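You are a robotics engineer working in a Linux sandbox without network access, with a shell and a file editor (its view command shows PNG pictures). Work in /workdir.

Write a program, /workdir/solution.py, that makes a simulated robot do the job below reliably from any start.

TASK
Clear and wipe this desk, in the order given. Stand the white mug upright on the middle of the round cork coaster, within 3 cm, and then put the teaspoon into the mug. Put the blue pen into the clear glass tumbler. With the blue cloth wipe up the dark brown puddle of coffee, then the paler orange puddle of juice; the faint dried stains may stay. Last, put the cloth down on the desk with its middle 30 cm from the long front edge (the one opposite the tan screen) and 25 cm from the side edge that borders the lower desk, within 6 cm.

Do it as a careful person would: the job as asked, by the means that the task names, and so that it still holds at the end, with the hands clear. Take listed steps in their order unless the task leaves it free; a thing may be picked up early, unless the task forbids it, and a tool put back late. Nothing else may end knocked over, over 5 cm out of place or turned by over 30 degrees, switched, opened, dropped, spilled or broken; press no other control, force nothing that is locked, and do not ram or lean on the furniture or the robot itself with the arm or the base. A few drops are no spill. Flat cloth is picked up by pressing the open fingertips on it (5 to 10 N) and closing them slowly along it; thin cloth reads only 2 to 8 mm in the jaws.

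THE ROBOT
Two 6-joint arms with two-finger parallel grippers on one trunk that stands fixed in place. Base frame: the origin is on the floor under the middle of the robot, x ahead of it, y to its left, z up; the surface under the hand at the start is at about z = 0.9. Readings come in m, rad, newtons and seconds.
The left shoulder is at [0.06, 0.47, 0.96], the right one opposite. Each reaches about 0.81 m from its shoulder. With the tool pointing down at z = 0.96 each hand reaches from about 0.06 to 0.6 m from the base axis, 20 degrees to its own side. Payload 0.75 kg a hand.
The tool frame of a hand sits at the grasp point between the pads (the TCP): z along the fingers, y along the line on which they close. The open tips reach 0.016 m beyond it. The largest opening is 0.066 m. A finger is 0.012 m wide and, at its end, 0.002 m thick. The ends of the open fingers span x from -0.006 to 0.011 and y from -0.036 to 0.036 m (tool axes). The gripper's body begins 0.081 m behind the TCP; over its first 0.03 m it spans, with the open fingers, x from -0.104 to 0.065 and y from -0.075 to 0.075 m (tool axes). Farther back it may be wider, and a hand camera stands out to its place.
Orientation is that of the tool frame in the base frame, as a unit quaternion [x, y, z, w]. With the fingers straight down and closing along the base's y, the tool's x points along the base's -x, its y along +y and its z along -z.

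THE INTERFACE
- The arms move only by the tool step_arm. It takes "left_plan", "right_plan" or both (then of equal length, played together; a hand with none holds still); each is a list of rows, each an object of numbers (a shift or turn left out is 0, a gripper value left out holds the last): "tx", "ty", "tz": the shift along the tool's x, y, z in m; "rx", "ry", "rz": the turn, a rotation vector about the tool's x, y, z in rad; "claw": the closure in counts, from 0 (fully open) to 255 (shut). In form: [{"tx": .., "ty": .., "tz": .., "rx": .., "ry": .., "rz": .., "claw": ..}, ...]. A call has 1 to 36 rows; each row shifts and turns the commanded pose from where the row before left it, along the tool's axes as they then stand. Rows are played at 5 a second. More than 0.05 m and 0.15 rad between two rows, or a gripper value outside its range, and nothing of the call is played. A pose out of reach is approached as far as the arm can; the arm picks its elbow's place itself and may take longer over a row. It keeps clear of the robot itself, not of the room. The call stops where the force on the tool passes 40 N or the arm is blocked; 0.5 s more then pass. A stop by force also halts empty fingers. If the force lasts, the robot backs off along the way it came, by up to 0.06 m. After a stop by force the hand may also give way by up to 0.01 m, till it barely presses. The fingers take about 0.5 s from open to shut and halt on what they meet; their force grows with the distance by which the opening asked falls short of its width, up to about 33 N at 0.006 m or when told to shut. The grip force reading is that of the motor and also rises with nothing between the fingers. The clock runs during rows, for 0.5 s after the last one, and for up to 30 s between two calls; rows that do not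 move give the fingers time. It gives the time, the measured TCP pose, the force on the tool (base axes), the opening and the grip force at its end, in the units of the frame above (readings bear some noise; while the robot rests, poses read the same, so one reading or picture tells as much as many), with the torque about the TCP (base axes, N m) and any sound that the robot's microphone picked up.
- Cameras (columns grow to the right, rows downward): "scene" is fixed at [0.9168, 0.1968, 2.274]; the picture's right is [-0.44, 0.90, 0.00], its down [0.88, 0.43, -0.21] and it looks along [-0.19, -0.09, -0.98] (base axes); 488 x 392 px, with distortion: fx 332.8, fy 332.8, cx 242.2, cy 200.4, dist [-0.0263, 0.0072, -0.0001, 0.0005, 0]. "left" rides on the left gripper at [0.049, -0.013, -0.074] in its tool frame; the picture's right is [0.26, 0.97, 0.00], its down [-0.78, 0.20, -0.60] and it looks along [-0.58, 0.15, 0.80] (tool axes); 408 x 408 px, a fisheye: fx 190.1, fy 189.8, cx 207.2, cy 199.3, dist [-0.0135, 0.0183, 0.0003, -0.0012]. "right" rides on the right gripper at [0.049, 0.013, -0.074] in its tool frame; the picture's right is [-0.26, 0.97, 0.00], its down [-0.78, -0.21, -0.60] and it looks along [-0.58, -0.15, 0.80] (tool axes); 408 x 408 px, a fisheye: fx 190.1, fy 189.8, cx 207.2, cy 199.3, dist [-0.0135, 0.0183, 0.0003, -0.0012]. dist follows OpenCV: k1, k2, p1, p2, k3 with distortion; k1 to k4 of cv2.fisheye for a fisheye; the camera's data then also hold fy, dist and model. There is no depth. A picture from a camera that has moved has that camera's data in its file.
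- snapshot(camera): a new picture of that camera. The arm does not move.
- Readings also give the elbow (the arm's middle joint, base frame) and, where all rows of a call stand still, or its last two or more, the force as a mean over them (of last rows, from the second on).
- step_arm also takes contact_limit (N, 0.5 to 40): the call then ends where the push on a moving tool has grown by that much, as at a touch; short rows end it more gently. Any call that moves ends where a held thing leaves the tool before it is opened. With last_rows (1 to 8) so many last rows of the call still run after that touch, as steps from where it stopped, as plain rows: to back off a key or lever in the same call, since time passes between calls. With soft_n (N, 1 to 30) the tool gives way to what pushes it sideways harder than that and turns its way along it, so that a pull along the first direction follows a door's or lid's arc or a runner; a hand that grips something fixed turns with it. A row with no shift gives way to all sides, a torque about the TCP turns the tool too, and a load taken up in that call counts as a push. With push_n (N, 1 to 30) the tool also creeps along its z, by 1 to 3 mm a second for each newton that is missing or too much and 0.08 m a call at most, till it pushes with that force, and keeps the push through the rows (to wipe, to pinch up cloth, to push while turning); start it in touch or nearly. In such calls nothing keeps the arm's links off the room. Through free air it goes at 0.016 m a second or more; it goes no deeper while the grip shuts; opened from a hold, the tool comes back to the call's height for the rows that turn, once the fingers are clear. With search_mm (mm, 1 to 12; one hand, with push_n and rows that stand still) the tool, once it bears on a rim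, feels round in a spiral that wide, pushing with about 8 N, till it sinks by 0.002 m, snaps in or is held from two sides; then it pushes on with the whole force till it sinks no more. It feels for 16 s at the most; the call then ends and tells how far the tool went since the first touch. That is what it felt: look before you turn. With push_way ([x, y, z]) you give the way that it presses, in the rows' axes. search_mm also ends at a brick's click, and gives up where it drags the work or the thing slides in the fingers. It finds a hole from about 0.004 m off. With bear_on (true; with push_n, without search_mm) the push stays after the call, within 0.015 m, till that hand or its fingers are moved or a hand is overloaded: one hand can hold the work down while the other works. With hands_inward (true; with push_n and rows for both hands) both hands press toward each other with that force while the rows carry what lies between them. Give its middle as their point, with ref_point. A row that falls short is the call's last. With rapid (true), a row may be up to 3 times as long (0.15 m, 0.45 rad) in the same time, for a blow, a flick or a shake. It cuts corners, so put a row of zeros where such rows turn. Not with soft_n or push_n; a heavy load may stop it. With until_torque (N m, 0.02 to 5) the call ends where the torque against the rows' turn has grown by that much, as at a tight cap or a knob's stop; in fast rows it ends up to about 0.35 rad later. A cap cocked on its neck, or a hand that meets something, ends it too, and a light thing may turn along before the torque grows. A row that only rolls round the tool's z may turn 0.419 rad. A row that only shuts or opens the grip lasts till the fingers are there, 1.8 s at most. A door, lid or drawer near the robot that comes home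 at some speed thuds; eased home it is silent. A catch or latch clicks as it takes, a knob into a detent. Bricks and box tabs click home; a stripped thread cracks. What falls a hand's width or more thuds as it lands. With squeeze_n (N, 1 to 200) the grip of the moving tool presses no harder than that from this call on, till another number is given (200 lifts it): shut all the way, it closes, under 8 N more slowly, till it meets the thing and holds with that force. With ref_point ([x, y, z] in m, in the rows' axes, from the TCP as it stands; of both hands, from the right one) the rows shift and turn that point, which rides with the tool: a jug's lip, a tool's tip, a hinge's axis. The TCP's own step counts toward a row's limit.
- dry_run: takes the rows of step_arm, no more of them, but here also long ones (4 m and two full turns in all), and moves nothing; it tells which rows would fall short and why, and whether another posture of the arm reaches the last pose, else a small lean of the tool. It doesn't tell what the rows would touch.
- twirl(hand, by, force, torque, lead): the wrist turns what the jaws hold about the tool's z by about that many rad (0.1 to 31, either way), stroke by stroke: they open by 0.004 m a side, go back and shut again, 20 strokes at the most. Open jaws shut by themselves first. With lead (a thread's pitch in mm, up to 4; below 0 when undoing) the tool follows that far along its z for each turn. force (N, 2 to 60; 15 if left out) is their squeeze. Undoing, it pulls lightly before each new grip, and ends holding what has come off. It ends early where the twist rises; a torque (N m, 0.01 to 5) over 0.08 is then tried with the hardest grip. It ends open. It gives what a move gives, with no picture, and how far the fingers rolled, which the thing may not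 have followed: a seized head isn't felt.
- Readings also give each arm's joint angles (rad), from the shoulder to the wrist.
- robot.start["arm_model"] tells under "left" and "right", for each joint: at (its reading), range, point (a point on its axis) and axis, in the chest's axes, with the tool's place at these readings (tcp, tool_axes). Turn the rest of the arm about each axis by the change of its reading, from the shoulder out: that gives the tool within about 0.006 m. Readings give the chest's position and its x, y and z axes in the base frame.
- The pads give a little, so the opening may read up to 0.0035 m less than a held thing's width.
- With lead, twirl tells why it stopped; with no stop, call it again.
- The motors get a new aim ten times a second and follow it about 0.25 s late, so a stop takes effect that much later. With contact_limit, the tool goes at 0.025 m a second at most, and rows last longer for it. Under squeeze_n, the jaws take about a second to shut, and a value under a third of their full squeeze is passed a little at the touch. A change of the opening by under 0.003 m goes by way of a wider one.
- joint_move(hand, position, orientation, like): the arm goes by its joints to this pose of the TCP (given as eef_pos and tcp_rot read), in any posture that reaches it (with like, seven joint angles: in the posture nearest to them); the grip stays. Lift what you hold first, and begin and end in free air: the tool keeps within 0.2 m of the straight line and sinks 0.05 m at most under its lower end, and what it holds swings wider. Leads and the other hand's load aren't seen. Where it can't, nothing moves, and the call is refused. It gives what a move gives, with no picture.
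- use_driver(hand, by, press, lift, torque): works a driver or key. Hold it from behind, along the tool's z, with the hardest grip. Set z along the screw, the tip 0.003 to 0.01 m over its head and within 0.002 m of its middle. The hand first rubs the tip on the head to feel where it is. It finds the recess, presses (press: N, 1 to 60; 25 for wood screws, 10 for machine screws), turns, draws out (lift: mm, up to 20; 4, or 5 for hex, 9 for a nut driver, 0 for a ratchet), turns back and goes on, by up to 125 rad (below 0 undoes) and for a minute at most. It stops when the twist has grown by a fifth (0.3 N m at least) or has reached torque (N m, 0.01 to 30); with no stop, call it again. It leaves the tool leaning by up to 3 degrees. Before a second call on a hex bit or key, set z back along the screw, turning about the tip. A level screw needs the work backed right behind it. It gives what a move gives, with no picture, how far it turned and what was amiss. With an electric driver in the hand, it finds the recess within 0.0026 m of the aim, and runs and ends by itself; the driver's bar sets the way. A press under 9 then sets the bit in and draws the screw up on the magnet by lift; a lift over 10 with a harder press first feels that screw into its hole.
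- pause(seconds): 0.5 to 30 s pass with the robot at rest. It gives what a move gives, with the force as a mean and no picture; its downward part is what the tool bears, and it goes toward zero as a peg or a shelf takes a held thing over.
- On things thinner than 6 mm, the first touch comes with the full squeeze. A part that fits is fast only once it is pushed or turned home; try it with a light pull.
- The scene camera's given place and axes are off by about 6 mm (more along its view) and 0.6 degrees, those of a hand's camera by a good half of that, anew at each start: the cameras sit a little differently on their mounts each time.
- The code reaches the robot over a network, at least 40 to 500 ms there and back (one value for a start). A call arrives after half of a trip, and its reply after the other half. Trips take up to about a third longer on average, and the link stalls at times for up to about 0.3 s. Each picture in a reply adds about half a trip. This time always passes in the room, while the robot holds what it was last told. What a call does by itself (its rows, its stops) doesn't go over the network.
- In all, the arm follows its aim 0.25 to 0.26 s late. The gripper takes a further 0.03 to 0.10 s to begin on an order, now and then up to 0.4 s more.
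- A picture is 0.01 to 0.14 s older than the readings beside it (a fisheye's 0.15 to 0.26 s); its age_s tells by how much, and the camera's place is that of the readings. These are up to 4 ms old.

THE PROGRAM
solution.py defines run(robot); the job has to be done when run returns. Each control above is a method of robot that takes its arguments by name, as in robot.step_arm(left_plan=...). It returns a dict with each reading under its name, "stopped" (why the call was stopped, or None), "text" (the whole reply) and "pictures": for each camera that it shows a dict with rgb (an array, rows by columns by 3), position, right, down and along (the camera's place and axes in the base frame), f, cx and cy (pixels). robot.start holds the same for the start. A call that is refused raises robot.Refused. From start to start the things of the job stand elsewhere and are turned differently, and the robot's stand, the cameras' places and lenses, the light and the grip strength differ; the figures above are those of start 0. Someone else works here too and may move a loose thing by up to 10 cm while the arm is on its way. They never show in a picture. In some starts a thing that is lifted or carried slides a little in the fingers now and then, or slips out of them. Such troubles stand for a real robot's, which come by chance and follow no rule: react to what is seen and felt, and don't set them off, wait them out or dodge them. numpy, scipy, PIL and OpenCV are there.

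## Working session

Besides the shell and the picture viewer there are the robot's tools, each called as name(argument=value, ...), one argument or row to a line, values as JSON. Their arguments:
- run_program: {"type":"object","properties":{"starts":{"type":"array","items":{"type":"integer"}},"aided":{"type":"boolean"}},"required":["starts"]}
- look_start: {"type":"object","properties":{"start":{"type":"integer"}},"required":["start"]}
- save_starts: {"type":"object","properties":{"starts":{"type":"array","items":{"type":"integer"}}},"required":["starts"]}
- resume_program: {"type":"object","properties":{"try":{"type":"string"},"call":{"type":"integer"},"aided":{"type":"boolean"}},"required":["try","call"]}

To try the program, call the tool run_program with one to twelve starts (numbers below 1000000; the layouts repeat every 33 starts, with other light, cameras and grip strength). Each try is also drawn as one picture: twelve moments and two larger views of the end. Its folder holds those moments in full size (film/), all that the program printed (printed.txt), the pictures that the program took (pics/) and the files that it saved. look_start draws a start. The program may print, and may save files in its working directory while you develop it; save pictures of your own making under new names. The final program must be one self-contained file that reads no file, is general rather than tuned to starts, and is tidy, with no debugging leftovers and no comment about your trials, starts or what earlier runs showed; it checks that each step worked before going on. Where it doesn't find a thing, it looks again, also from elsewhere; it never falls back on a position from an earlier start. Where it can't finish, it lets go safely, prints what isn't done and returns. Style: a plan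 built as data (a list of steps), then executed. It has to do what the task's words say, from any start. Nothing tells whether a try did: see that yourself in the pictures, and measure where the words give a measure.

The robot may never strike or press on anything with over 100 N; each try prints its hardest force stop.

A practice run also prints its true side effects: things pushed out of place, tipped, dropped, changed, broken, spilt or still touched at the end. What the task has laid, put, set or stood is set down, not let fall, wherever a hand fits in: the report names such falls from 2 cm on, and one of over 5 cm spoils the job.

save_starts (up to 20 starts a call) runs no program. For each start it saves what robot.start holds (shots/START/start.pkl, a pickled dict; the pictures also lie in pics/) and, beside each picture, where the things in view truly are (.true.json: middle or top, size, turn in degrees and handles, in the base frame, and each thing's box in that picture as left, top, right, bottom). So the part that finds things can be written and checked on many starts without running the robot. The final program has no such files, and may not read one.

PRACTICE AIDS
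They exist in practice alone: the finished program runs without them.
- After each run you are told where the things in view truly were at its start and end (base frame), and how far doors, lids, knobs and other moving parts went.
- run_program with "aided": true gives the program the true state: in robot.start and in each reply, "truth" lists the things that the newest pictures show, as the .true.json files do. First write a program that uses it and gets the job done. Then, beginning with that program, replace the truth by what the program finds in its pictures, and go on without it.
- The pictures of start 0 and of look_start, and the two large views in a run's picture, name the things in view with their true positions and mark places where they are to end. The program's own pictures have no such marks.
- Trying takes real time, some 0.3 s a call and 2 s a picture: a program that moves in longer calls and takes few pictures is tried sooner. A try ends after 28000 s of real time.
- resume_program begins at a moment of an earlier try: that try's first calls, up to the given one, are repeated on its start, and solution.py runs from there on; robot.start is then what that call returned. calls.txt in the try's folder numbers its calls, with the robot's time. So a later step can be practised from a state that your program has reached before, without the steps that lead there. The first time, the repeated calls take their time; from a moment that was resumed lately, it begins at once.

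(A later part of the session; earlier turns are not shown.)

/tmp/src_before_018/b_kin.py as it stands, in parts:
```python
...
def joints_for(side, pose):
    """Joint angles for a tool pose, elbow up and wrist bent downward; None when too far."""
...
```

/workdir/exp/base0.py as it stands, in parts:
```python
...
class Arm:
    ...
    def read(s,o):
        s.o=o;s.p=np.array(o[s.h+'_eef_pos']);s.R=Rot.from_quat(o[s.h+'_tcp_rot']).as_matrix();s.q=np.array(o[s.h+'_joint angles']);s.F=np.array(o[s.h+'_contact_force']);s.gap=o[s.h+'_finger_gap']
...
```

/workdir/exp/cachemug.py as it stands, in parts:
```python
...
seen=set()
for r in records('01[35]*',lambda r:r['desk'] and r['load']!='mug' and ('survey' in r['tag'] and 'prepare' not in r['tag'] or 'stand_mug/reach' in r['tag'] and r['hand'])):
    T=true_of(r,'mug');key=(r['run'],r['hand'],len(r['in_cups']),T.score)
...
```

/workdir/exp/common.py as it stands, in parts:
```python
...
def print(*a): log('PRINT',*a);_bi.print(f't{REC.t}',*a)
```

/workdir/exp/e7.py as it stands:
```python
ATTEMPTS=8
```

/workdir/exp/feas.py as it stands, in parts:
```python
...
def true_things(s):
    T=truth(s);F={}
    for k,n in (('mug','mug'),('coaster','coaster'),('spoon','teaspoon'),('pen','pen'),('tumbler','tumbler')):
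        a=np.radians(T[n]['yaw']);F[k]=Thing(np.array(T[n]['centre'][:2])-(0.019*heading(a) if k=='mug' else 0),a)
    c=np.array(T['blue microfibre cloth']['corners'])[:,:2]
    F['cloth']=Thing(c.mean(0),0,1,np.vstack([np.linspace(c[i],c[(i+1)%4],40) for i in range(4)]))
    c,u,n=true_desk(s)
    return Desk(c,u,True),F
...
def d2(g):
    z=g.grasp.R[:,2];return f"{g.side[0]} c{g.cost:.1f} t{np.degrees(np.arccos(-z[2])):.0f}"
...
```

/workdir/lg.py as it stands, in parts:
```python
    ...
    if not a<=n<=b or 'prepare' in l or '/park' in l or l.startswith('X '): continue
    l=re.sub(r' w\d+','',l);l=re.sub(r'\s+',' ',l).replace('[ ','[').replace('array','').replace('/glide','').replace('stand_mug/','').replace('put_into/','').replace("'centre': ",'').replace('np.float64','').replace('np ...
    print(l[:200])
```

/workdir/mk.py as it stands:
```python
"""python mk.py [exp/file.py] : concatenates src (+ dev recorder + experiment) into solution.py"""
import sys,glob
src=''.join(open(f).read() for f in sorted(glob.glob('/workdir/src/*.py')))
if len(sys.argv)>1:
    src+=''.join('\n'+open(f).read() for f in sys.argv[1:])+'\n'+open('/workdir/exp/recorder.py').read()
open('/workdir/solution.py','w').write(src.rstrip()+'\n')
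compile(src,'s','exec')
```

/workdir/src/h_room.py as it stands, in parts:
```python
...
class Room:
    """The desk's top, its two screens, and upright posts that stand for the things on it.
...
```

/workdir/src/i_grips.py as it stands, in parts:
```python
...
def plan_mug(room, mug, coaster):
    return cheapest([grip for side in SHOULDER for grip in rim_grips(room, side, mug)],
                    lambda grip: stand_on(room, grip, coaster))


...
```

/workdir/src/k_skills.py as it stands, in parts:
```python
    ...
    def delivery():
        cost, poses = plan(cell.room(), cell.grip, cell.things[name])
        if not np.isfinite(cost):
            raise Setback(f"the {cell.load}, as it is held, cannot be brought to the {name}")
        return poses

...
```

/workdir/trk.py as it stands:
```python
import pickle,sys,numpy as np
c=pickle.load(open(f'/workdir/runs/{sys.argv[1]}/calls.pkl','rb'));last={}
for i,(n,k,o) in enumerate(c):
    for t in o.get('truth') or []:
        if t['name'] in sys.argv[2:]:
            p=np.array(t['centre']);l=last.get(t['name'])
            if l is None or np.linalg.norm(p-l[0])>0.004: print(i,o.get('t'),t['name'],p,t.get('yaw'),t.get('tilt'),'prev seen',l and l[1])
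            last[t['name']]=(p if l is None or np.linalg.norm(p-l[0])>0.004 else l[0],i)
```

```bash
cd /workdir && cat > exp/feas7.py <<'E'
__name__='x';exec(open('/workdir/exp/feas.py').read())
o=[]
for s in range(33):
    D,F=true_things(s);t=time.time()
    g=plan_mug(Room(D,F,('mug',)),F['mug'],F['coaster'])
    m=g.delivery[1]@g.held
    o.append(f"{s}:{d2(g)} r{int(g.grasp.R[2,0]>0.01)} q{joints_for(g.side,g.delivery[1])[2]:.2f} l{np.degrees(np.arccos(min(m.R[2,2],1))):.0f}")
for i in range(0,33,5): print(' | '.join(o[i:i+5]))
E
python exp/feas7.py
```

```text
0:r c0.9 t41 r0 q0.95 l0 | 1:r c0.3 t25 r0 q1.11 l0 | 2:r c2.9 t56 r0 q0.85 l6 | 3:r c0.3 t25 r0 q1.22 l0 | 4:r c0.4 t33 r0 q1.07 l0
5:r c2.4 t56 r0 q0.80 l0 | 6:r c0.5 t33 r0 q1.02 l0 | 7:r c0.1 t15 r0 q1.16 l0 | 8:r c0.3 t25 r0 q1.23 l0 | 9:l c0.0 t0 r0 q1.55 l0
10:r c1.5 t49 r0 q0.91 l0 | 11:r c0.3 t25 r0 q1.24 l0 | 12:r c0.4 t15 r0 q1.20 l0 | 13:r c1.8 t56 r0 q0.88 l0 | 14:r c1.1 t49 r0 q0.97 l0
15:r c0.3 t25 r0 q1.07 l0 | 16:r c1.3 t49 r0 q0.93 l0 | 17:r c0.3 t25 r0 q1.11 l0 | 18:r c0.8 t33 r0 q1.16 l0 | 19:r c0.3 t25 r0 q1.09 l0
20:r c2.0 t56 r0 q0.87 l0 | 21:r c2.2 t56 r0 q0.83 l0 | 22:r c0.5 t33 r0 q1.06 l0 | 23:r c0.4 t25 r0 q1.29 l0 | 24:r c0.2 t15 r0 q1.13 l0
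25:r c1.1 t49 r0 q0.95 l0 | 26:r c0.1 t15 r0 q1.20 l0 | 27:r c1.3 t49 r0 q0.92 l0 | 28:r c0.4 t15 r0 q1.22 l0 | 29:r c0.3 t15 r0 q1.20 l0
30:r c0.5 t33 r0 q1.10 l0 | 31:r c0.3 t25 r0 q1.05 l0 | 32:r c0.1 t0 r0 q1.21 l0
```

```bash
cd /workdir && python mk.py exp/common.py exp/e7.py
```

```text
(no output)
```

run_program(
  starts=[68,71,79,86,87,109,80,82,91,93,100,78],
  aided=true,
)

```text
start 68: the program ran to its end; ended at 455 s after 317 calls; force stops 4, the hardest at 40 N; side effects: none; picture: runs/021_start68/film.png
truly, at the start (base frame, m): mug middle [0.479, 0.017, 0.947], turned -45.0 degrees; coaster middle [0.653, -0.032, 0.903], turned -149.0 degrees; teaspoon middle [0.551, 0.087, 0.907], turned 119.0 degrees; pen middle [0.638, 0.14, 0.905], turned -40.0 degrees; tumbler middle [0.718, 0.232, 0.946], turned -57.0 degrees; blue microfibre cloth middle [0.443, -0.251, 0.909], its own corners [[0.557, -0.235, 0.903], [0.531, -0.246, 0.925], [0.529, -0.25, 0.928], [0.556, -0.237, 0.901]], 14% lying open; left desk top top [0.962, -0.113, 0.9], turned -135.0 degrees
truly, at the end (base frame, m): mug middle [0.649, -0.022, 0.953], turned 30.0 degrees; coaster middle [0.653, -0.032, 0.903], turned -148.0 degrees; pen middle [0.707, 0.232, 0.969], turned -17.0 degrees; tumbler middle [0.718, 0.232, 0.946], turned -57.0 degrees; blue microfibre cloth middle [0.556, -0.205, 0.918], its own corners [[0.624, -0.234, 0.901], [0.641, -0.224, 0.91], [0.636, -0.229, 0.913], [0.599, -0.221, 0.901]], 11% lying open; left desk top top [0.962, -0.113, 0.9], turned -135.0 degrees
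t129.8 While trying to stand the mug on the coaster: the coaster does not stay in its place
t455.2 The desk is cleared and wiped.
end   #317 t455.2 w3070

start 71: the program ran to its end; ended at 319 s after 179 calls; force stops 0; side effects: none; picture: runs/021_start71/film.png
truly, at the start (base frame, m): mug middle [0.462, -0.024, 0.947], turned -45.0 degrees; coaster middle [0.682, -0.093, 0.903], turned 91.0 degrees; teaspoon middle [0.583, 0.062, 0.907], turned 117.0 degrees; pen middle [0.631, 0.144, 0.905], turned 129.0 degrees; tumbler middle [0.691, 0.297, 0.946], turned 71.0 degrees; blue microfibre cloth middle [0.443, -0.251, 0.909], its own corners [[0.557, -0.235, 0.903], [0.531, -0.246, 0.925], [0.529, -0.25, 0.928], [0.556, -0.237, 0.901]], 14% lying open; left desk top top [0.962, -0.113, 0.9], turned -135.0 degrees
truly, at the end (base frame, m): mug middle [0.685, -0.091, 0.953], turned 9.0 degrees; coaster middle [0.681, -0.093, 0.903], turned 94.0 degrees; teaspoon middle [0.657, -0.073, 0.977], turned -76.0 degrees; pen middle [0.679, 0.294, 0.969], turned -156.0 degrees; tumbler middle [0.692, 0.297, 0.946], turned 70.0 degrees; blue microfibre cloth middle [0.557, -0.207, 0.918], its own corners [[0.617, -0.257, 0.902], [0.621, -0.258, 0.909], [0.624, -0.257, 0.915], [0.606, -0.249, 0.902]], 10% lying open; left desk top top [0.962, -0.113, 0.9], turned -135.0 degrees
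t318.9 The desk is cleared and wiped.
end   #179 t318.9 w2584

start 79: the program ran to its end; ended at 344 s after 182 calls; force stops 0; side effects: none; picture: runs/021_start79/film.png
truly, at the start (base frame, m): mug middle [0.503, -0.154, 0.947], turned -45.0 degrees; coaster middle [0.624, -0.037, 0.903], turned 152.0 degrees; teaspoon middle [0.404, -0.04, 0.907], turned -88.0 degrees; pen middle [0.512, 0.074, 0.905], turned 110.0 degrees; tumbler middle [0.701, 0.112, 0.946], turned 58.0 degrees; blue microfibre cloth middle [0.372, -0.322, 0.909], its own corners [[0.486, -0.306, 0.903], [0.461, -0.317, 0.925], [0.458, -0.321, 0.928], [0.485, -0.307, 0.901]], 14% lying open; left desk top top [0.891, -0.184, 0.9], turned -135.0 degrees
truly, at the end (base frame, m): mug middle [0.634, -0.038, 0.953], turned -1.0 degrees; coaster middle [0.627, -0.036, 0.903], turned 152.0 degrees; teaspoon middle [0.592, -0.028, 0.979], turned -24.0 degrees; pen middle [0.701, 0.116, 0.983], turned 15.0 degrees; tumbler middle [0.701, 0.112, 0.946], turned 58.0 degrees; blue microfibre cloth middle [0.485, -0.272, 0.916], its own corners [[0.552, -0.277, 0.903], [0.569, -0.264, 0.913], [0.568, -0.264, 0.916], [0.554, -0.276, 0.901]], 11% lying open; left desk top top [0.891, -0.184, 0.9], turned -135.0 degrees
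t194.7 While trying to put the pen into the tumbler: the pen is not in the hand
t343.5 The desk is cleared and wiped.
end   #182 t343.5 w2826

start 86: the program ran to its end; ended at 364 s after 187 calls; force stops 0; side effects: none; picture: runs/021_start86/film.png
truly, at the start (base frame, m): mug middle [0.446, -0.139, 0.947], turned -45.0 degrees; coaster middle [0.658, -0.07, 0.903], turned 115.0 degrees; teaspoon middle [0.453, 0.014, 0.907], turned -45.0 degrees; pen middle [0.505, 0.023, 0.905], turned -51.0 degrees; tumbler middle [0.607, 0.124, 0.946], turned -172.0 degrees; blue microfibre cloth middle [0.372, -0.322, 0.909], its own corners [[0.486, -0.306, 0.903], [0.461, -0.317, 0.925], [0.458, -0.321, 0.928], [0.485, -0.307, 0.901]], 14% lying open; left desk top top [0.891, -0.184, 0.9], turned -135.0 degrees
truly, at the end (base frame, m): mug middle [0.667, -0.066, 0.953], turned 6.0 degrees; coaster middle [0.661, -0.068, 0.903], turned 115.0 degrees; teaspoon middle [0.625, -0.058, 0.98], turned -3.0 degrees; pen middle [0.609, 0.136, 0.968], turned -79.0 degrees; tumbler middle [0.607, 0.124, 0.946], turned -172.0 degrees; blue microfibre cloth middle [0.489, -0.277, 0.917], its own corners [[0.562, -0.276, 0.903], [0.571, -0.267, 0.911], [0.569, -0.268, 0.913], [0.552, -0.28, 0.902]], 11% lying open; left desk top top [0.891, -0.184, 0.9], turned -135.0 degrees
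t149.6 While trying to put the teaspoon into the mug: the left arm stopped: stopped in row 10 (left hand): the held thing left the tool; the commanded pose is now the measured one
t363.5 The desk is cleared and wiped.
end   #187 t363.5 w2864

start 87: the program ran to its end; ended at 331 s after 192 calls; force stops 0; side effects: none; picture: runs/021_start87/film.png
truly, at the start (base frame, m): mug middle [0.465, -0.03, 0.947], turned -45.0 degrees; coaster middle [0.68, -0.097, 0.903], turned 19.0 degrees; teaspoon middle [0.514, 0.096, 0.907], turned -21.0 degrees; pen middle [0.62, 0.144, 0.905], turned -43.0 degrees; tumbler middle [0.703, 0.287, 0.946], turned 106.0 degrees; blue microfibre cloth middle [0.443, -0.251, 0.909], its own corners [[0.557, -0.235, 0.903], [0.531, -0.246, 0.925], [0.529, -0.25, 0.928], [0.556, -0.237, 0.901]], 14% lying open; left desk top top [0.962, -0.113, 0.9], turned -135.0 degrees
truly, at the end (base frame, m): mug middle [0.684, -0.106, 0.953], turned -7.0 degrees; coaster middle [0.679, -0.098, 0.903], turned 21.0 degrees; teaspoon middle [0.681, -0.09, 0.976], turned -130.0 degrees; pen middle [0.691, 0.285, 0.968], turned 1.0 degrees; tumbler middle [0.703, 0.287, 0.946], turned 106.0 degrees; blue microfibre cloth middle [0.555, -0.211, 0.918], its own corners [[0.587, -0.28, 0.903], [0.595, -0.283, 0.91], [0.594, -0.281, 0.913], [0.582, -0.276, 0.903]], 10% lying open; left desk top top [0.962, -0.113, 0.9], turned -135.0 degrees
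t122.2 While trying to put the teaspoon into the mug: the spoon is not in the hand
t331.1 The desk is cleared and wiped.
end   #192 t331.1 w2537

start 109: the program ran to its end; ended at 272 s after 152 calls; force stops 0; side effects: none; picture: runs/021_start109/film.png
truly, at the start (base frame, m): mug middle [0.46, -0.165, 0.947], turned -45.0 degrees; coaster middle [0.611, -0.048, 0.903], turned 149.0 degrees; teaspoon middle [0.402, -0.008, 0.907], turned -36.0 degrees; pen middle [0.5, 0.114, 0.905], turned -107.0 degrees; tumbler middle [0.669, 0.102, 0.946], turned 15.0 degrees; blue microfibre cloth middle [0.372, -0.322, 0.909], its own corners [[0.486, -0.306, 0.903], [0.461, -0.317, 0.925], [0.458, -0.321, 0.928], [0.485, -0.307, 0.901]], 14% lying open; left desk top top [0.891, -0.184, 0.9], turned -135.0 degrees
truly, at the end (base frame, m): mug middle [0.618, -0.048, 0.953], turned 8.0 degrees; coaster middle [0.611, -0.049, 0.903], turned 149.0 degrees; teaspoon middle [0.612, -0.071, 0.978], turned 120.0 degrees; pen middle [0.658, 0.105, 0.969], turned -34.0 degrees; tumbler middle [0.669, 0.102, 0.946], turned 15.0 degrees; blue microfibre cloth middle [0.487, -0.273, 0.916], its own corners [[0.563, -0.282, 0.901], [0.572, -0.264, 0.913], [0.57, -0.265, 0.915], [0.543, -0.283, 0.903]], 11% lying open; left desk top top [0.891, -0.184, 0.9], turned -135.0 degrees
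t272.2 The desk is cleared and wiped.
end   #152 t272.2 w2394

start 80: the program ran to its end; ended at 463 s after 326 calls; force stops 1, the hardest at 40 N; side effects: none; picture: runs/021_start80/film.png
truly, at the start (base frame, m): mug middle [0.528, -0.084, 0.947], turned -45.0 degrees; coaster middle [0.651, -0.142, 0.903], turned -135.0 degrees; teaspoon middle [0.508, 0.045, 0.907], turned -139.0 degrees; pen middle [0.633, 0.145, 0.905], turned 135.0 degrees; tumbler middle [0.698, 0.203, 0.946], turned -95.0 degrees; blue microfibre cloth middle [0.443, -0.251, 0.909], its own corners [[0.557, -0.235, 0.903], [0.531, -0.246, 0.925], [0.529, -0.25, 0.928], [0.556, -0.237, 0.901]], 14% lying open; left desk top top [0.962, -0.113, 0.9], turned -135.0 degrees
truly, at the end (base frame, m): mug middle [0.663, -0.121, 0.953], turned 20.0 degrees; coaster middle [0.662, -0.119, 0.903], turned -124.0 degrees; teaspoon middle [0.643, -0.103, 0.978], turned -67.0 degrees; pen middle [0.718, 0.186, 0.979], turned -31.0 degrees; tumbler middle [0.698, 0.203, 0.946], turned -95.0 degrees; blue microfibre cloth middle [0.544, -0.212, 0.918], its own corners [[0.529, -0.272, 0.901], [0.548, -0.293, 0.924], [0.549, -0.293, 0.927], [0.572, -0.257, 0.901]], 10% lying open; left desk top top [0.962, -0.113, 0.9], turned -135.0 degrees
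t298.6 On the way to the mug: the spoon is not in the hand
t462.7 The desk is cleared and wiped.
end   #326 t462.7 w3086

start 82: the program ran to its end; ended at 279 s after 152 calls; force stops 0; side effects: none; picture: runs/021_start82/film.png
truly, at the start (base frame, m): mug middle [0.461, -0.158, 0.947], turned -45.0 degrees; coaster middle [0.629, -0.102, 0.903], turned -76.0 degrees; teaspoon middle [0.36, -0.025, 0.907], turned 62.0 degrees; pen middle [0.53, 0.092, 0.905], turned 142.0 degrees; tumbler middle [0.648, 0.171, 0.946], turned -120.0 degrees; blue microfibre cloth middle [0.372, -0.322, 0.909], its own corners [[0.486, -0.306, 0.903], [0.461, -0.317, 0.925], [0.458, -0.321, 0.928], [0.485, -0.307, 0.901]], 14% lying open; left desk top top [0.891, -0.184, 0.9], turned -135.0 degrees
truly, at the end (base frame, m): mug middle [0.636, -0.108, 0.953], turned -12.0 degrees; coaster middle [0.631, -0.101, 0.903], turned -76.0 degrees; teaspoon middle [0.639, -0.105, 0.976], turned 165.0 degrees; pen middle [0.645, 0.184, 0.97], turned 120.0 degrees; tumbler middle [0.648, 0.171, 0.946], turned -120.0 degrees; blue microfibre cloth middle [0.487, -0.271, 0.919], its own corners [[0.566, -0.236, 0.902], [0.569, -0.254, 0.906], [0.567, -0.258, 0.907], [0.563, -0.248, 0.903]], 10% lying open; left desk top top [0.891, -0.184, 0.9], turned -135.0 degrees
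t278.4 The desk is cleared and wiped.
end   #152 t278.4 w2592

start 91: the program ran to its end; ended at 500 s after 330 calls; force stops 6, the hardest at 40 N; side effects: none; picture: runs/021_start91/film.png
truly, at the start (base frame, m): mug middle [0.422, -0.012, 0.947], turned -45.0 degrees; coaster middle [0.638, -0.119, 0.903], turned 56.0 degrees; teaspoon middle [0.482, 0.069, 0.907], turned 124.0 degrees; pen middle [0.692, 0.096, 0.905], turned -125.0 degrees; tumbler middle [0.64, 0.229, 0.946], turned 145.0 degrees; blue microfibre cloth middle [0.443, -0.251, 0.909], its own corners [[0.557, -0.235, 0.903], [0.531, -0.246, 0.925], [0.529, -0.25, 0.928], [0.556, -0.237, 0.901]], 14% lying open; left desk top top [0.962, -0.113, 0.9], turned -135.0 degrees
truly, at the end (base frame, m): mug middle [0.658, -0.078, 0.953], turned 29.0 degrees; coaster middle [0.658, -0.086, 0.903], turned 74.0 degrees; teaspoon middle [0.655, -0.068, 0.977], turned -132.0 degrees; pen middle [0.614, 0.237, 0.98], turned 159.0 degrees; tumbler middle [0.64, 0.229, 0.946], turned 145.0 degrees; blue microfibre cloth middle [0.557, -0.206, 0.92], its own corners [[0.588, -0.265, 0.901], [0.62, -0.26, 0.921], [0.619, -0.259, 0.923], [0.615, -0.232, 0.902]], 10% lying open; left desk top top [0.962, -0.113, 0.9], turned -135.0 degrees
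t127.2 While trying to stand the mug on the coaster: the right arm stopped: stopped in row 3 (right hand): the force on the tool passed its limit at 40 N (the readings are from after the stop); the commanded pose is now the measured one
t499.4 The desk is cleared and wiped.
end   #330 t499.4 w3023

start 93: the program ran to its end; ended at 349 s after 156 calls; force stops 0; side effects: none; picture: runs/021_start93/film.png
truly, at the start (base frame, m): mug middle [0.416, -0.115, 0.947], turned -45.0 degrees; coaster middle [0.6, -0.047, 0.903], turned -42.0 degrees; teaspoon middle [0.47, 0.015, 0.907], turned -139.0 degrees; pen middle [0.548, 0.094, 0.905], turned -42.0 degrees; tumbler middle [0.627, 0.193, 0.946], turned 160.0 degrees; blue microfibre cloth middle [0.372, -0.322, 0.909], its own corners [[0.486, -0.306, 0.903], [0.461, -0.317, 0.925], [0.458, -0.321, 0.928], [0.485, -0.307, 0.901]], 14% lying open; left desk top top [0.891, -0.184, 0.9], turned -135.0 degrees
truly, at the end (base frame, m): mug middle [0.604, -0.035, 0.953], turned 11.0 degrees; coaster middle [0.6, -0.047, 0.903], turned -41.0 degrees; teaspoon middle [0.607, 0.026, 0.908], turned 13.0 degrees; pen middle [0.522, 0.071, 0.904], turned -78.0 degrees; tumbler middle [0.627, 0.193, 0.946], turned 160.0 degrees; blue microfibre cloth middle [0.372, -0.322, 0.909], its own corners [[0.486, -0.306, 0.903], [0.461, -0.317, 0.925], [0.458, -0.321, 0.928], [0.485, -0.307, 0.901]], 14% lying open; left desk top top [0.891, -0.184, 0.9], turned -135.0 degrees
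t205.1 On the way to the mug: the right arm stopped: stopped in row 1 (right hand): the held thing left the tool; the commanded pose is now the measured one
t252.9 While trying to put the teaspoon into the mug: no way to take the spoon was found
t252.9 While trying to put the teaspoon into the mug: no way to take the spoon was found
t252.9 While trying to put the teaspoon into the mug: no way to take the spoon was found
t252.9 While trying to put the teaspoon into the mug: no way to take the spoon was found
t252.9 While trying to put the teaspoon into the mug: no way to take the spoon was found
t252.9 Not done: put the teaspoon into the mug; put the pen into the tumbler; wipe up the coffee; wipe up the juice; lay the cloth down at its place
end   #156 t252.9 w1137

start 100: the program ran to its end; ended at 459 s after 270 calls; force stops 0; side effects: tumbler was pushed out of place; picture: runs/021_start100/film.png
truly, at the start (base frame, m): mug middle [0.377, -0.083, 0.947], turned -45.0 degrees; coaster middle [0.53, -0.126, 0.903], turned 25.0 degrees; teaspoon middle [0.48, -0.005, 0.907], turned -140.0 degrees; pen middle [0.649, 0.065, 0.905], turned 76.0 degrees; tumbler middle [0.536, 0.154, 0.946], turned -136.0 degrees; blue microfibre cloth middle [0.372, -0.322, 0.909], its own corners [[0.486, -0.306, 0.903], [0.461, -0.317, 0.925], [0.458, -0.321, 0.928], [0.485, -0.307, 0.901]], 14% lying open; left desk top top [0.891, -0.184, 0.9], turned -135.0 degrees
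truly, at the end (base frame, m): mug middle [0.539, -0.135, 0.953], turned -52.0 degrees; coaster middle [0.534, -0.123, 0.903], turned 25.0 degrees; teaspoon middle [0.545, -0.124, 0.975], turned 145.0 degrees; pen middle [0.542, 0.162, 0.969], turned 77.0 degrees; tumbler middle [0.545, 0.148, 0.946], turned -171.0 degrees; blue microfibre cloth middle [0.488, -0.293, 0.919], its own corners [[0.557, -0.342, 0.901], [0.56, -0.329, 0.924], [0.56, -0.327, 0.928], [0.557, -0.301, 0.902]], 10% lying open; left desk top top [0.891, -0.184, 0.9], turned -135.0 degrees
truly, parts that move: spray bottle trigger turns from 0 (shut) to 20 (open) degrees: -0 at the start, -0 to -0 on the way, -0 at the end
t69.5 While trying to stand the mug on the coaster: the mug does not show where it was
t459.1 The desk is cleared and wiped.
end   #270 t459.1 w2991

start 78: the program ran to its end; ended at 319 s after 183 calls; force stops 0; side effects: none; picture: runs/021_start78/film.png
truly, at the start (base frame, m): mug middle [0.372, -0.065, 0.947], turned -45.0 degrees; coaster middle [0.515, -0.193, 0.903], turned -73.0 degrees; teaspoon middle [0.531, -0.057, 0.907], turned -42.0 degrees; pen middle [0.552, 0.066, 0.905], turned 173.0 degrees; tumbler middle [0.668, 0.127, 0.946], turned 64.0 degrees; blue microfibre cloth middle [0.372, -0.322, 0.909], its own corners [[0.486, -0.306, 0.903], [0.461, -0.317, 0.925], [0.458, -0.321, 0.928], [0.485, -0.307, 0.901]], 14% lying open; left desk top top [0.891, -0.184, 0.9], turned -135.0 degrees
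truly, at the end (base frame, m): mug middle [0.53, -0.192, 0.953], turned 1.0 degrees; coaster middle [0.519, -0.191, 0.903], turned -73.0 degrees; teaspoon middle [0.529, -0.191, 0.975], turned 167.0 degrees; pen middle [0.655, 0.126, 0.969], turned 171.0 degrees; tumbler middle [0.668, 0.127, 0.946], turned 64.0 degrees; blue microfibre cloth middle [0.492, -0.312, 0.917], its own corners [[0.529, -0.396, 0.901], [0.549, -0.377, 0.92], [0.546, -0.375, 0.923], [0.507, -0.373, 0.903]], 12% lying open; left desk top top [0.891, -0.184, 0.9], turned -135.0 degrees
t274.5 While trying to lay the cloth down at its place: the cloth does not show where it was
t318.5 The desk is cleared and wiped.
end   #183 t318.5 w2871
```

```bash
cd /workdir; python trk.py 021_start100 tumbler; grep -E "shift_tumbler|held tumbler|PLAN.* tumbler" runs/021_start100/log.txt | cut -c1-170
```

```text
0 0.0 tumbler [0.536 0.154 0.946] -136.0 0 prev seen None
136 221.1 tumbler [0.544 0.154 0.948] -145.0 4 prev seen 135
138 225.2 tumbler [0.735 0.259 0.951] -149.0 6 prev seen 137
140 227.6 tumbler [0.74  0.258 0.949] -150.0 6 prev seen 139
196 320.9 tumbler [0.752 0.263 0.946] -168.0 0 prev seen 195
197 321.7 tumbler [0.746 0.264 0.947] -168.0 2 prev seen 196
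198 325.3 tumbler [0.543 0.151 0.949] -170.0 4 prev seen 197
204 333.1 tumbler [0.545 0.148 0.946] -171.0 0 prev seen 203
PLAN tumbler insert left cost 2.30 tilt 49 [ 0.69  0.31  1.62 -0.35  0.38  0.44] -> [ 0.3   0.74  0.89  0.26  0.68 -0.35] cpu 0.6
  #132 t215.9 w761 put_into/shift_tumbler/reach_for/travel left p [0.501 0.132 1.055] err [-1  0  7] F [ 2.9 -1.7  7.3] gap 0.0408
  #134 t218.3 w769 put_into/shift_tumbler/take_by_rim/glide left p [0.521 0.12  0.993] err [-1 -1  4] F [-0.1 -0.5  6.7] gap 0.0408
  #135 t219.1 w771 put_into/shift_tumbler/take_by_rim/glide left p [0.522 0.12  0.99 ] err [0 0 2] F [ 3.1 -3.3  7.7] gap 0.0408
  #136 t221.1 w776 put_into/shift_tumbler/take_by_rim/take left grip (0.0, 4) p [0.522 0.122 0.99 ] gap 0.0055
  #137 t221.8 w778 put_into/shift_tumbler/take_by_rim/take/glide left p [0.52  0.124 0.992] err [-2  3 -7] F [  0.7   1.5 -13.8] gap 0.0052
       held tumbler off [14 -8 -2] {'centre': [0.541, 0.154, 0.947], 'yaw': -145.0, 'tilt': 2, 'foot_top_z': [0.9, 0.995]}
  #138 t225.2 w785 put_into/shift_tumbler/set_down/carry left p [0.709 0.233 0.996] err [ 0  1 -3] F [-32.3   9.4  -7.7] gap 0.0043
       held tumbler off [ 18 -12  -2] {'centre': [0.735, 0.259, 0.951], 'yaw': -149.0, 'tilt': 6, 'foot_top_z': [0.901, 1.001]}
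  #139 t226.0 w787 put_into/shift_tumbler/set_down/lower/glide left p [0.712 0.231 0.998] err [ 0  1 -2] F [-32.6   9.8  -9.4] gap 0.0043
       held tumbler off [ 17 -11  -2] {'centre': [0.737, 0.258, 0.953], 'yaw': -149.0, 'tilt': 7, 'foot_top_z': [0.903, 1.004]}
  #140 t227.6 w791 put_into/shift_tumbler/set_down/lower/touch/glide left p [0.713 0.229 0.991] err [ 1 -2  2] F [23.  -9.4 11.1] gap 0.0043
       held tumbler off [19 -9  1] {'centre': [0.74, 0.258, 0.949], 'yaw': -150.0, 'tilt': 6, 'foot_top_z': [0.898, 1.001]}
  #141 t228.3 w794 put_into/shift_tumbler/set_down/lower/touch/glide left p [0.713 0.229 0.992] err [ 1 -2  6] F [23.1 -8.8 13.4] gap 0.0043
       held tumbler off [19 -9  0] {'centre': [0.741, 0.258, 0.949], 'yaw': -150.0, 'tilt': 7, 'foot_top_z': [0.897, 1.002]}
  #143 t232.2 w801 put_into/shift_tumbler/set_down/let_go left grip (0.04, 4) p [0.713 0.229 0.992] gap 0.0402
  #144 t234.1 w805 put_into/shift_tumbler/set_down/let_go/withdraw/reach_first left p [0.693 0.239 1.045] err [ 0 -1 -6] F [18.2 -6.2 -1.9] gap 0.0402
  #145 t235.9 w808 put_into/shift_tumbler/set_down/let_go/withdraw/reach_first left p [0.674 0.252 1.092] err [ 1  1 -3] F [ -2.2  -0.3 -11.1] gap 0.0402
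  #146 t239.6 w815 put_into/shift_tumbler/survey/park/travel left p [0.22  0.401 1.229] err [-2  0  4] F [ 8.7 -1.1 12. ] gap 0.0402
PLAN tumbler insert left cost 1.79 tilt 56 [ 0.37  0.77  0.89 -0.18  0.51  0.22] -> [ 0.78  0.35  1.61 -1.04  0.5   1.29] cpu 0.1
  #193 t315.9 w998 put_into/shift_tumbler/reach_for/travel left p [0.709 0.232 1.049] err [-1 -4 -2] F [-25.5  10.1  -5. ] gap 0.0402
  #195 t318.4 w1004 put_into/shift_tumbler/take_by_rim/glide left p [0.734 0.228 0.993] err [ 0 -1 -1] F [-27.2   9.6  -3. ] gap 0.0402
  #196 t320.9 w1009 put_into/shift_tumbler/take_by_rim/take left grip (0.0, 4) p [0.737 0.229 0.996] gap 0.0029
  #197 t321.7 w1011 put_into/shift_tumbler/take_by_rim/take/glide left p [0.733 0.231 0.998] err [ 1  1 -6] F [ 31.  -13.   -2.2] gap 0.0029
       held tumbler off [15 -6 -3] {'centre': [0.746, 0.264, 0.947], 'yaw': -168.0, 'tilt': 2, 'foot_top_z': [0.899, 0.995]}
  #198 t325.3 w1021 put_into/shift_tumbler/set_down/carry left p [0.529 0.119 1.003] err [-2 -1 -1] F [ 16.8 -15.9  -6. ] gap 0.0027
       held tumbler off [15 -7 -6] {'centre': [0.543, 0.151, 0.949], 'yaw': -170.0, 'tilt': 4, 'foot_top_z': [0.899, 0.998]}
  #199 t326.1 w1024 put_into/shift_tumbler/set_down/lower/glide left p [0.528 0.119 1.005] err [-2 -1 -1] F [  0.2   0.4 -12.9] gap 0.0027
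       held tumbler off [16 -6 -6] {'centre': [0.543, 0.152, 0.951], 'yaw': -169.0, 'tilt': 4, 'foot_top_z': [0.901, 1.001]}
  #200 t327.7 w1028 put_into/shift_tumbler/set_down/lower/touch/glide left p [0.529 0.117 1.001] err [-1 -4  7] F [ 0.1 -1.4  3.5] gap 0.0027
       held tumbler off [16 -5 -5] {'centre': [0.546, 0.149, 0.948], 'yaw': -170.0, 'tilt': 3, 'foot_top_z': [0.899, 0.996]}
  #201 t328.5 w1032 put_into/shift_tumbler/set_down/lower/touch/glide left p [0.529 0.117 1.   ] err [-2 -3  9] F [ 3.4 -3.8  7.1] gap 0.0027
       held tumbler off [16 -6 -5] {'centre': [0.545, 0.149, 0.947], 'yaw': -170.0, 'tilt': 3, 'foot_top_z': [0.9, 0.995]}
  #202 t329.3 w1034 put_into/shift_tumbler/set_down/lower/touch/glide left p [0.528 0.116 1.001] err [-2 -4 13] F [ 2.3 -5.4  8.9] gap 0.0027
       held tumbler off [15 -5 -5] {'centre': [0.545, 0.149, 0.947], 'yaw': -170.0, 'tilt': 2, 'foot_top_z': [0.9, 0.995]}
  #204 t333.1 w1043 put_into/shift_tumbler/set_down/let_go left grip (0.04, 4) p [0.528 0.116 1.   ] gap 0.0398
  #205 t335.1 w1047 put_into/shift_tumbler/set_down/let_go/withdraw/reach_first left p [0.503 0.123 1.055] err [-1  0 -2] F [ 3.4 -1.1 -8.4] gap 0.0398
  #206 t336.8 w1051 put_into/shift_tumbler/set_down/let_go/withdraw/reach_first left p [0.478 0.131 1.099] err [ 0  1 -1] F [ 1.8  0.4 -9.5] gap 0.0398
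  #207 t340.0 w1056 put_into/shift_tumbler/survey/park/travel left p [0.221 0.402 1.226] err [-1  0  1] F [  1.9  -2.9 -10.7] gap 0.0398
```

```bash
cd /workdir && for r in 021_start91 021_start68; do echo == $r; grep -E "PLAN|stand_mug|held mug|GLANCE|PRINT|recover" runs/$r/log.txt | grep -v "GLANCE.*{} " | cut -c1-165 | sed 's/stand_mug\///; s/np.float64//; s/.foot_top_z.//' | head -46; python trk.py $r coaster | head; done
```

```text
== 021_start91
PLAN mug insert right cost 1.09 tilt 41 [ 1.05  0.44  1.37 -0.29  0.65  0.43] -> [ 0.58  0.71  0.9   0.19  0.84 -0.28] cpu 1.2
  #34 t74.1 w202 reach_for/travel right p [0.374 0.021 1.045] err [-1  3  0] F [-3.6 -8.2 -0.8] gap 0.04
   GLANCE hand ['mug'] {'mug': (array([0, 6]), (0.55), -0.7)} true [3 4]
  #36 t76.7 w211 take_by_rim/glide right p [0.391 0.031 0.983] err [ 2 -2  1] F [2.2 3.4 7.4] gap 0.04
  #37 t77.5 w213 take_by_rim/glide right p [0.389 0.032 0.979] err [ 0 -1 -3] F [-0.5 -2.6  3. ] gap 0.04
  #38 t79.6 w221 take_by_rim/take right grip (0.0, 4) p [0.389 0.031 0.979] gap 0.0113
  #39 t81.2 w231 take_by_rim/take/glide right p [0.385 0.032 0.998] err [-4  0 -5] F [ -0.1   0.  -13.9] gap 0.0067
       held mug off [17 19  1] {'centre': [0.432, 0.002, 0.964], 'yaw': -30.0, 'tilt': 12, : [0.908, 1.02]}
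  #41 t83.8 w244 take_by_rim/take/check_hold/steady_mug/reach_first right p [0.39  0.036 1.007] err [-1 -1  1] F [-14.7 -21.7  -9.1] gap 0.0067
       held mug off [11 14  4] {'centre': [0.435, 0.004, 0.972], 'yaw': -30.0, 'tilt': 7, : [0.919, 1.024]}
  #43 t87.4 w261 bring_to/carry right p [ 0.507 -0.042  1.007] err [-1  0 -1] F [-19.  -17.5  -7.8] gap 0.0067
       held mug off [2 0 1] {'centre': [0.553, -0.076, 0.975], 'yaw': -31.0, 'tilt': 9, : [0.918, 1.031]}
   GLANCE hand ['coaster'] {'coaster': (array([3, 3]), (0.64), 0.0)} true [7 0]
  #46 t89.8 w285 bring_to/carry right p [ 0.537 -0.061  1.008] err [ 0  0 -1] F [-21.  -16.8  -7.8] gap 0.0067
       held mug off [0 0 2] {'centre': [0.581, -0.096, 0.977], 'yaw': -34.0, 'tilt': 10, : [0.92, 1.034]}
   GLANCE hand ['coaster'] {'coaster': (array([3, 3]), (0.55), 0.0)} true [7 0]
  #49 t92.2 w302 bring_to/carry right p [ 0.563 -0.08   1.009] err [ 0 -1  0] F [-23.6 -16.7  -9.1] gap 0.0067
       held mug off [0 0 0] {'centre': [0.608, -0.115, 0.976], 'yaw': -34.0, 'tilt': 10, : [0.919, 1.034]}
   GLANCE hand ['coaster'] {'coaster': (array([0, 0]), 0.9, 0.0)} true [7 0]
  #52 t94.7 w315 bring_to/carry right p [ 0.59  -0.097  1.009] err [-1  0  0] F [-26.6 -17.4  -9.8] gap 0.0067
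       held mug off [-1 -2  2] {'centre': [0.634, -0.133, 0.977], 'yaw': -35.0, 'tilt': 10, : [0.919, 1.034]}
   GLANCE hand ['coaster'] {'coaster': (array([1, 0]), 1.33, 0.0)} true [7 0]
  #55 t96.8 w327 lower/glide right p [ 0.591 -0.096  1.008] err [1 1 0] F [28.9 20.1  1.8] gap 0.0067
       held mug off [-1 -1  2] {'centre': [0.635, -0.132, 0.976], 'yaw': -36.0, 'tilt': 11, : [0.918, 1.033]}
  #56 t98.4 w333 lower/touch/glide right p [ 0.591 -0.096  0.999] err [0 1 2] F [26.9 20.2  2.6] gap 0.0067
       held mug off [-2 -1  1] {'centre': [0.634, -0.132, 0.965], 'yaw': -36.0, 'tilt': 11, : [0.907, 1.022]}
  #57 t99.2 w337 lower/touch/glide right p [ 0.59  -0.096  0.996] err [0 1 3] F [26.5 20.8 -0.6] gap 0.0067
       held mug off [-1 -2  1] {'centre': [0.634, -0.132, 0.962], 'yaw': -36.0, 'tilt': 12, : [0.905, 1.02]}
  #58 t100.1 w339 lower/touch/glide right p [ 0.591 -0.097  0.994] err [1 0 3] F [27.9 20.3  1.3] gap 0.0067
       held mug off [-2  0  1] {'centre': [0.634, -0.132, 0.96], 'yaw': -36.0, 'tilt': 12, : [0.902, 1.017]}
  #59 t100.9 w341 lower/touch/glide right p [ 0.591 -0.097  0.993] err [ 1 -1  6] F [15.4 11.4 -3.6] gap 0.0067
       held mug off [-2 -1  1] {'centre': [0.634, -0.133, 0.96], 'yaw': -36.0, 'tilt': 12, : [0.902, 1.018]}
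  #61 t103.6 w349 let_go right grip (0.04, 4) p [ 0.589 -0.097  0.991] gap 0.0404
  #62 t105.6 w354 let_go/withdraw/reach_first right p [ 0.575 -0.107  1.049] err [ 1  1 -5] F [ 0.5 -0.6 -9.4] gap 0.0403
  #63 t107.7 w357 let_go/withdraw/reach_first right p [ 0.559 -0.117  1.101] err [ 0  1 -1] F [ -1.6   0.3 -10.8] gap 0.0403
  #64 t111.1 w364 survey/park/travel right p [ 0.221 -0.403  1.226] err [-1 -2  1] F [ 6.9  5.1 11.4] gap 0.0403
PLAN mug insert right cost 0.86 tilt 41 [ 0.63  0.67  0.97  0.06  0.79 -0.1 ] -> [ 0.59  0.69  0.94  0.1   0.81 -0.15] cpu 0.1
  #66 t116.2 w378 reach_for/travel right p [ 0.577 -0.086  1.048] err [ 1  0 -3] F [-22.1 -16.1  -7.2] gap 0.0403
   GLANCE hand ['mug'] {'mug': (array([2, 2]), (0.52), 0.0)} true [6 0]
  #68 t118.8 w386 take_by_rim/glide right p [ 0.592 -0.072  0.99 ] err [1 1 2] F [4.8 2.8 7.1] gap 0.0403
  #69 t120.6 w392 take_by_rim/take right grip (0.0, 4) p [ 0.593 -0.072  0.989] gap 0.0093
  #70 t121.9 w397 take_by_rim/take/glide right p [ 0.585 -0.075  1.008] err [-3  0  0] F [ -1.7  -1.7 -13.1] gap 0.0079
       held mug off [10 17 -3] {'centre': [0.628, -0.096, 0.97], 'yaw': 17.0, 'tilt': 4, : [0.918, 1.023]}
  #72 t124.5 w408 bring_to/carry right p [ 0.584 -0.074  1.013] err [-1  1  6] F [-29.4 -18.2 -11.5] gap 0.0079
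       held mug off [-1 -1  3] {'centre': [0.629, -0.091, 0.976], 'yaw': 26.0, 'tilt': 1, : [0.927, 1.024]}
   GLANCE hand ['coaster'] {'coaster': (array([12, 12]), (0.55), 0.0)} true [15 10]
0 0.0 coaster [ 0.638 -0.119  0.903] 56.0 0 prev seen None
69 120.6 coaster [ 0.638 -0.113  0.903] 62.0 1 prev seen 68
70 121.9 coaster [ 0.643 -0.11   0.903] 62.0 0 prev seen 69
126 183.1 coaster [ 0.643 -0.098  0.904] 66.0 1 prev seen 125
127 184.7 coaster [ 0.662 -0.084  0.903] 68.0 0 prev seen 126
155 208.6 coaster [ 0.658 -0.086  0.903] 74.0 0 prev seen 154
== 021_start68
PLAN mug insert right cost 2.86 tilt 56 [ 1.07  0.64  1.13 -0.81  0.63  1.03] -> [ 0.68  0.8   0.87  0.21  0.41 -0.26] cpu 3.0
  #34 t73.1 w229 reach_for/travel right p [0.434 0.06  1.047] err [ 1  4 -4] F [ -7.6 -17.3  -1.9] gap 0.0401
   GLANCE hand ['mug'] {'mug': (array([6, 2]), (0.22), 1.05)} true [ 2 -1]
  #36 t75.5 w239 take_by_rim/glide right p [0.456 0.069 0.998] err [2 0 4] F [-0.2  3.4  5.4] gap 0.0401
  #37 t76.4 w240 take_by_rim/glide right p [0.456 0.068 0.995] err [ 1 -1  1] F [-2.9 -2.4  3.8] gap 0.0401
  #38 t78.9 w246 take_by_rim/take right grip (0.0, 4) p [0.455 0.069 0.995] gap 0.0108
  #39 t80.6 w251 take_by_rim/take/glide right p [0.452 0.069 1.011] err [-2  0 -6] F [  1.7   1.5 -11.6] gap 0.006
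       held mug off [23 16 -3] {'centre': [0.497, 0.034, 0.961], 'yaw': -29.0, 'tilt': 13, : [0.903, 1.018]}
  #41 t82.3 w257 take_by_rim/take/check_hold/steady_mug/reach_first right p [0.45  0.069 1.017] err [-1  0  0] F [13.4 22.7 -4.5] gap 0.006
       held mug off [23 17 -4] {'centre': [0.495, 0.035, 0.965], 'yaw': -29.0, 'tilt': 13, : [0.907, 1.023]}
  #43 t85.4 w268 bring_to/carry right p [0.521 0.038 1.023] err [ 0 -2  2] F [-14.1 -15.4  -3.4] gap 0.006
       held mug off [17 21 -1] {'centre': [0.577, 0.018, 0.976], 'yaw': -14.0, 'tilt': 19, : [0.913, 1.04]}
  #45 t87.9 w278 bring_to/carry/check_hold/steady_mug/reach_first right p [0.513 0.046 1.027] err [ 1 -2  0] F [-10.8 -19.1  -4. ] gap 0.0059
       held mug off [21 20 15] {'centre': [0.573, 0.022, 0.985], 'yaw': -13.0, 'tilt': 18, : [0.919, 1.051]}
   GLANCE scene ['coaster'] {'coaster': (array([0, 0]), (0.44), 0.0)} true [ 6 -5]
  #49 t91.8 w296 bring_to/carry right p [0.554 0.027 1.031] err [-1  0 -1] F [-14.6 -17.8  -5.7] gap 0.0059
       held mug off [25 23 19] {'centre': [0.615, 0.007, 0.989], 'yaw': -14.0, 'tilt': 21, : [0.921, 1.057]}
   GLANCE hand ['coaster'] {'coaster': (array([-20,  -5]), 0.16, 0.0)} true [ 6 -5]
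   GLANCE scene ['coaster'] {'coaster': (array([-1,  0]), (0.43), 0.0)} true [ 6 -5]
  #53 t94.7 w309 bring_to/carry right p [0.584 0.014 1.031] err [ 0 -1  1] F [-20.9 -17.4  -6.6] gap 0.0059
       held mug off [25 22 19] {'centre': [0.646, -0.007, 0.989], 'yaw': -12.0, 'tilt': 20, : [0.922, 1.057]}
   GLANCE scene ['coaster'] {'coaster': (array([-1,  1]), (0.33), 0.0)} true [ 6 -5]
  #57 t98.2 w325 bring_to/carry right p [0.614 0.004 1.029] err [ 1  1 -1] F [-23.3 -15.   -5.1] gap 0.0058
       held mug off [28 31 19] {'centre': [0.679, -0.009, 0.988], 'yaw': -3.0, 'tilt': 20, : [0.92, 1.056]}
   GLANCE scene ['coaster'] {'coaster': (array([  1, -22]), 0.28, 0.0)} true [ 6 -5]
  #61 t101.7 w346 bring_to/carry right p [0.615 0.003 1.029] err [ 1 -1  1] F [28.  21.4 -1.1] gap 0.0058
       held mug off [36 31 15] {'centre': [0.676, -0.017, 0.986], 'yaw': -13.0, 'tilt': 20, : [0.919, 1.053]}
  #65 t105.3 w364 bring_to/carry right p [0.615 0.002 1.026] err [ 0 -1 -1] F [-25.6 -17.   -6.4] gap 0.0058
       held mug off [26 33 15] {'centre': [0.679, -0.009, 0.984], 'yaw': -1.0, 'tilt': 18, : [0.917, 1.05]}
  #67 t107.9 w378 bring_to/carry/check_hold/steady_mug/reach_first right p [0.608 0.009 1.025] err [ 1 -1 -1] F [22.1 15.1 -4.4] gap 0.0058
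       held mug off [25 32 21] {'centre': [0.675, -0.005, 0.99], 'yaw': 0.0, 'tilt': 19, : [0.922, 1.057]}
   GLANCE scene ['coaster'] {'coaster': (array([3, 8]), 0.3, 0.0)} true [ 6 18]
  #71 t110.6 w393 bring_to/carry right p [0.607 0.01  1.026] err [-1  0  0] F [29.9 22.5 -1.9] gap 0.0058
       held mug off [25 31 20] {'centre': [0.674, -0.006, 0.99], 'yaw': -1.0, 'tilt': 19, : [0.922, 1.058]}
   GLANCE scene ['coaster'] {'coaster': (array([2, 9]), 0.27, 0.0)} true [ 6 18]
  #75 t113.4 w407 bring_to/carry right p [ 0.615 -0.012  1.027] err [1 1 1] F [25.8 19.3 -1.5] gap 0.0058
       held mug off [25 31 19] {'centre': [0.682, -0.028, 0.99], 'yaw': -1.0, 'tilt': 19, : [0.923, 1.058]}
   GLANCE hand ['coaster'] {'coaster': (array([ 5, 26]), 0.62, 0.0)} true [ 6 18]
  #79 t116.3 w423 bring_to/carry right p [ 0.616 -0.013  1.028] err [ 1 -1  1] F [25.1 18.2 -1.2] gap 0.0058
       held mug off [25 32 20] {'centre': [0.683, -0.028, 0.991], 'yaw': -1.0, 'tilt': 19, : [0.924, 1.059]}
   GLANCE hand ['coaster'] {'coaster': (array([0, 0]), 0.66, 0.0)} true [ 0 -8]
  #82 t118.7 w435 bring_to/carry right p [ 0.616 -0.014  1.027] err [ 1 -1  1] F [24.8 19.  -1.3] gap 0.0058
       held mug off [25 32 20] {'centre': [0.683, -0.029, 0.99], 'yaw': -1.0, 'tilt': 19, : [0.923, 1.058]}
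   GLANCE hand ['coaster'] {'coaster': (array([ 0, -1]), 0.68, 0.0)} true [ 0 -8]
  #85 t121.0 w445 bring_to/carry right p [ 0.617 -0.014  1.032] err [0 0 6] F [  0.    2.4 -10.5] gap 0.0058
       held mug off [24 31 20] {'centre': [0.683, -0.029, 0.996], 'yaw': -1.0, 'tilt': 19, : [0.928, 1.064]}
0 0.0 coaster [ 0.653 -0.032  0.903] -149.0 0 prev seen None
```

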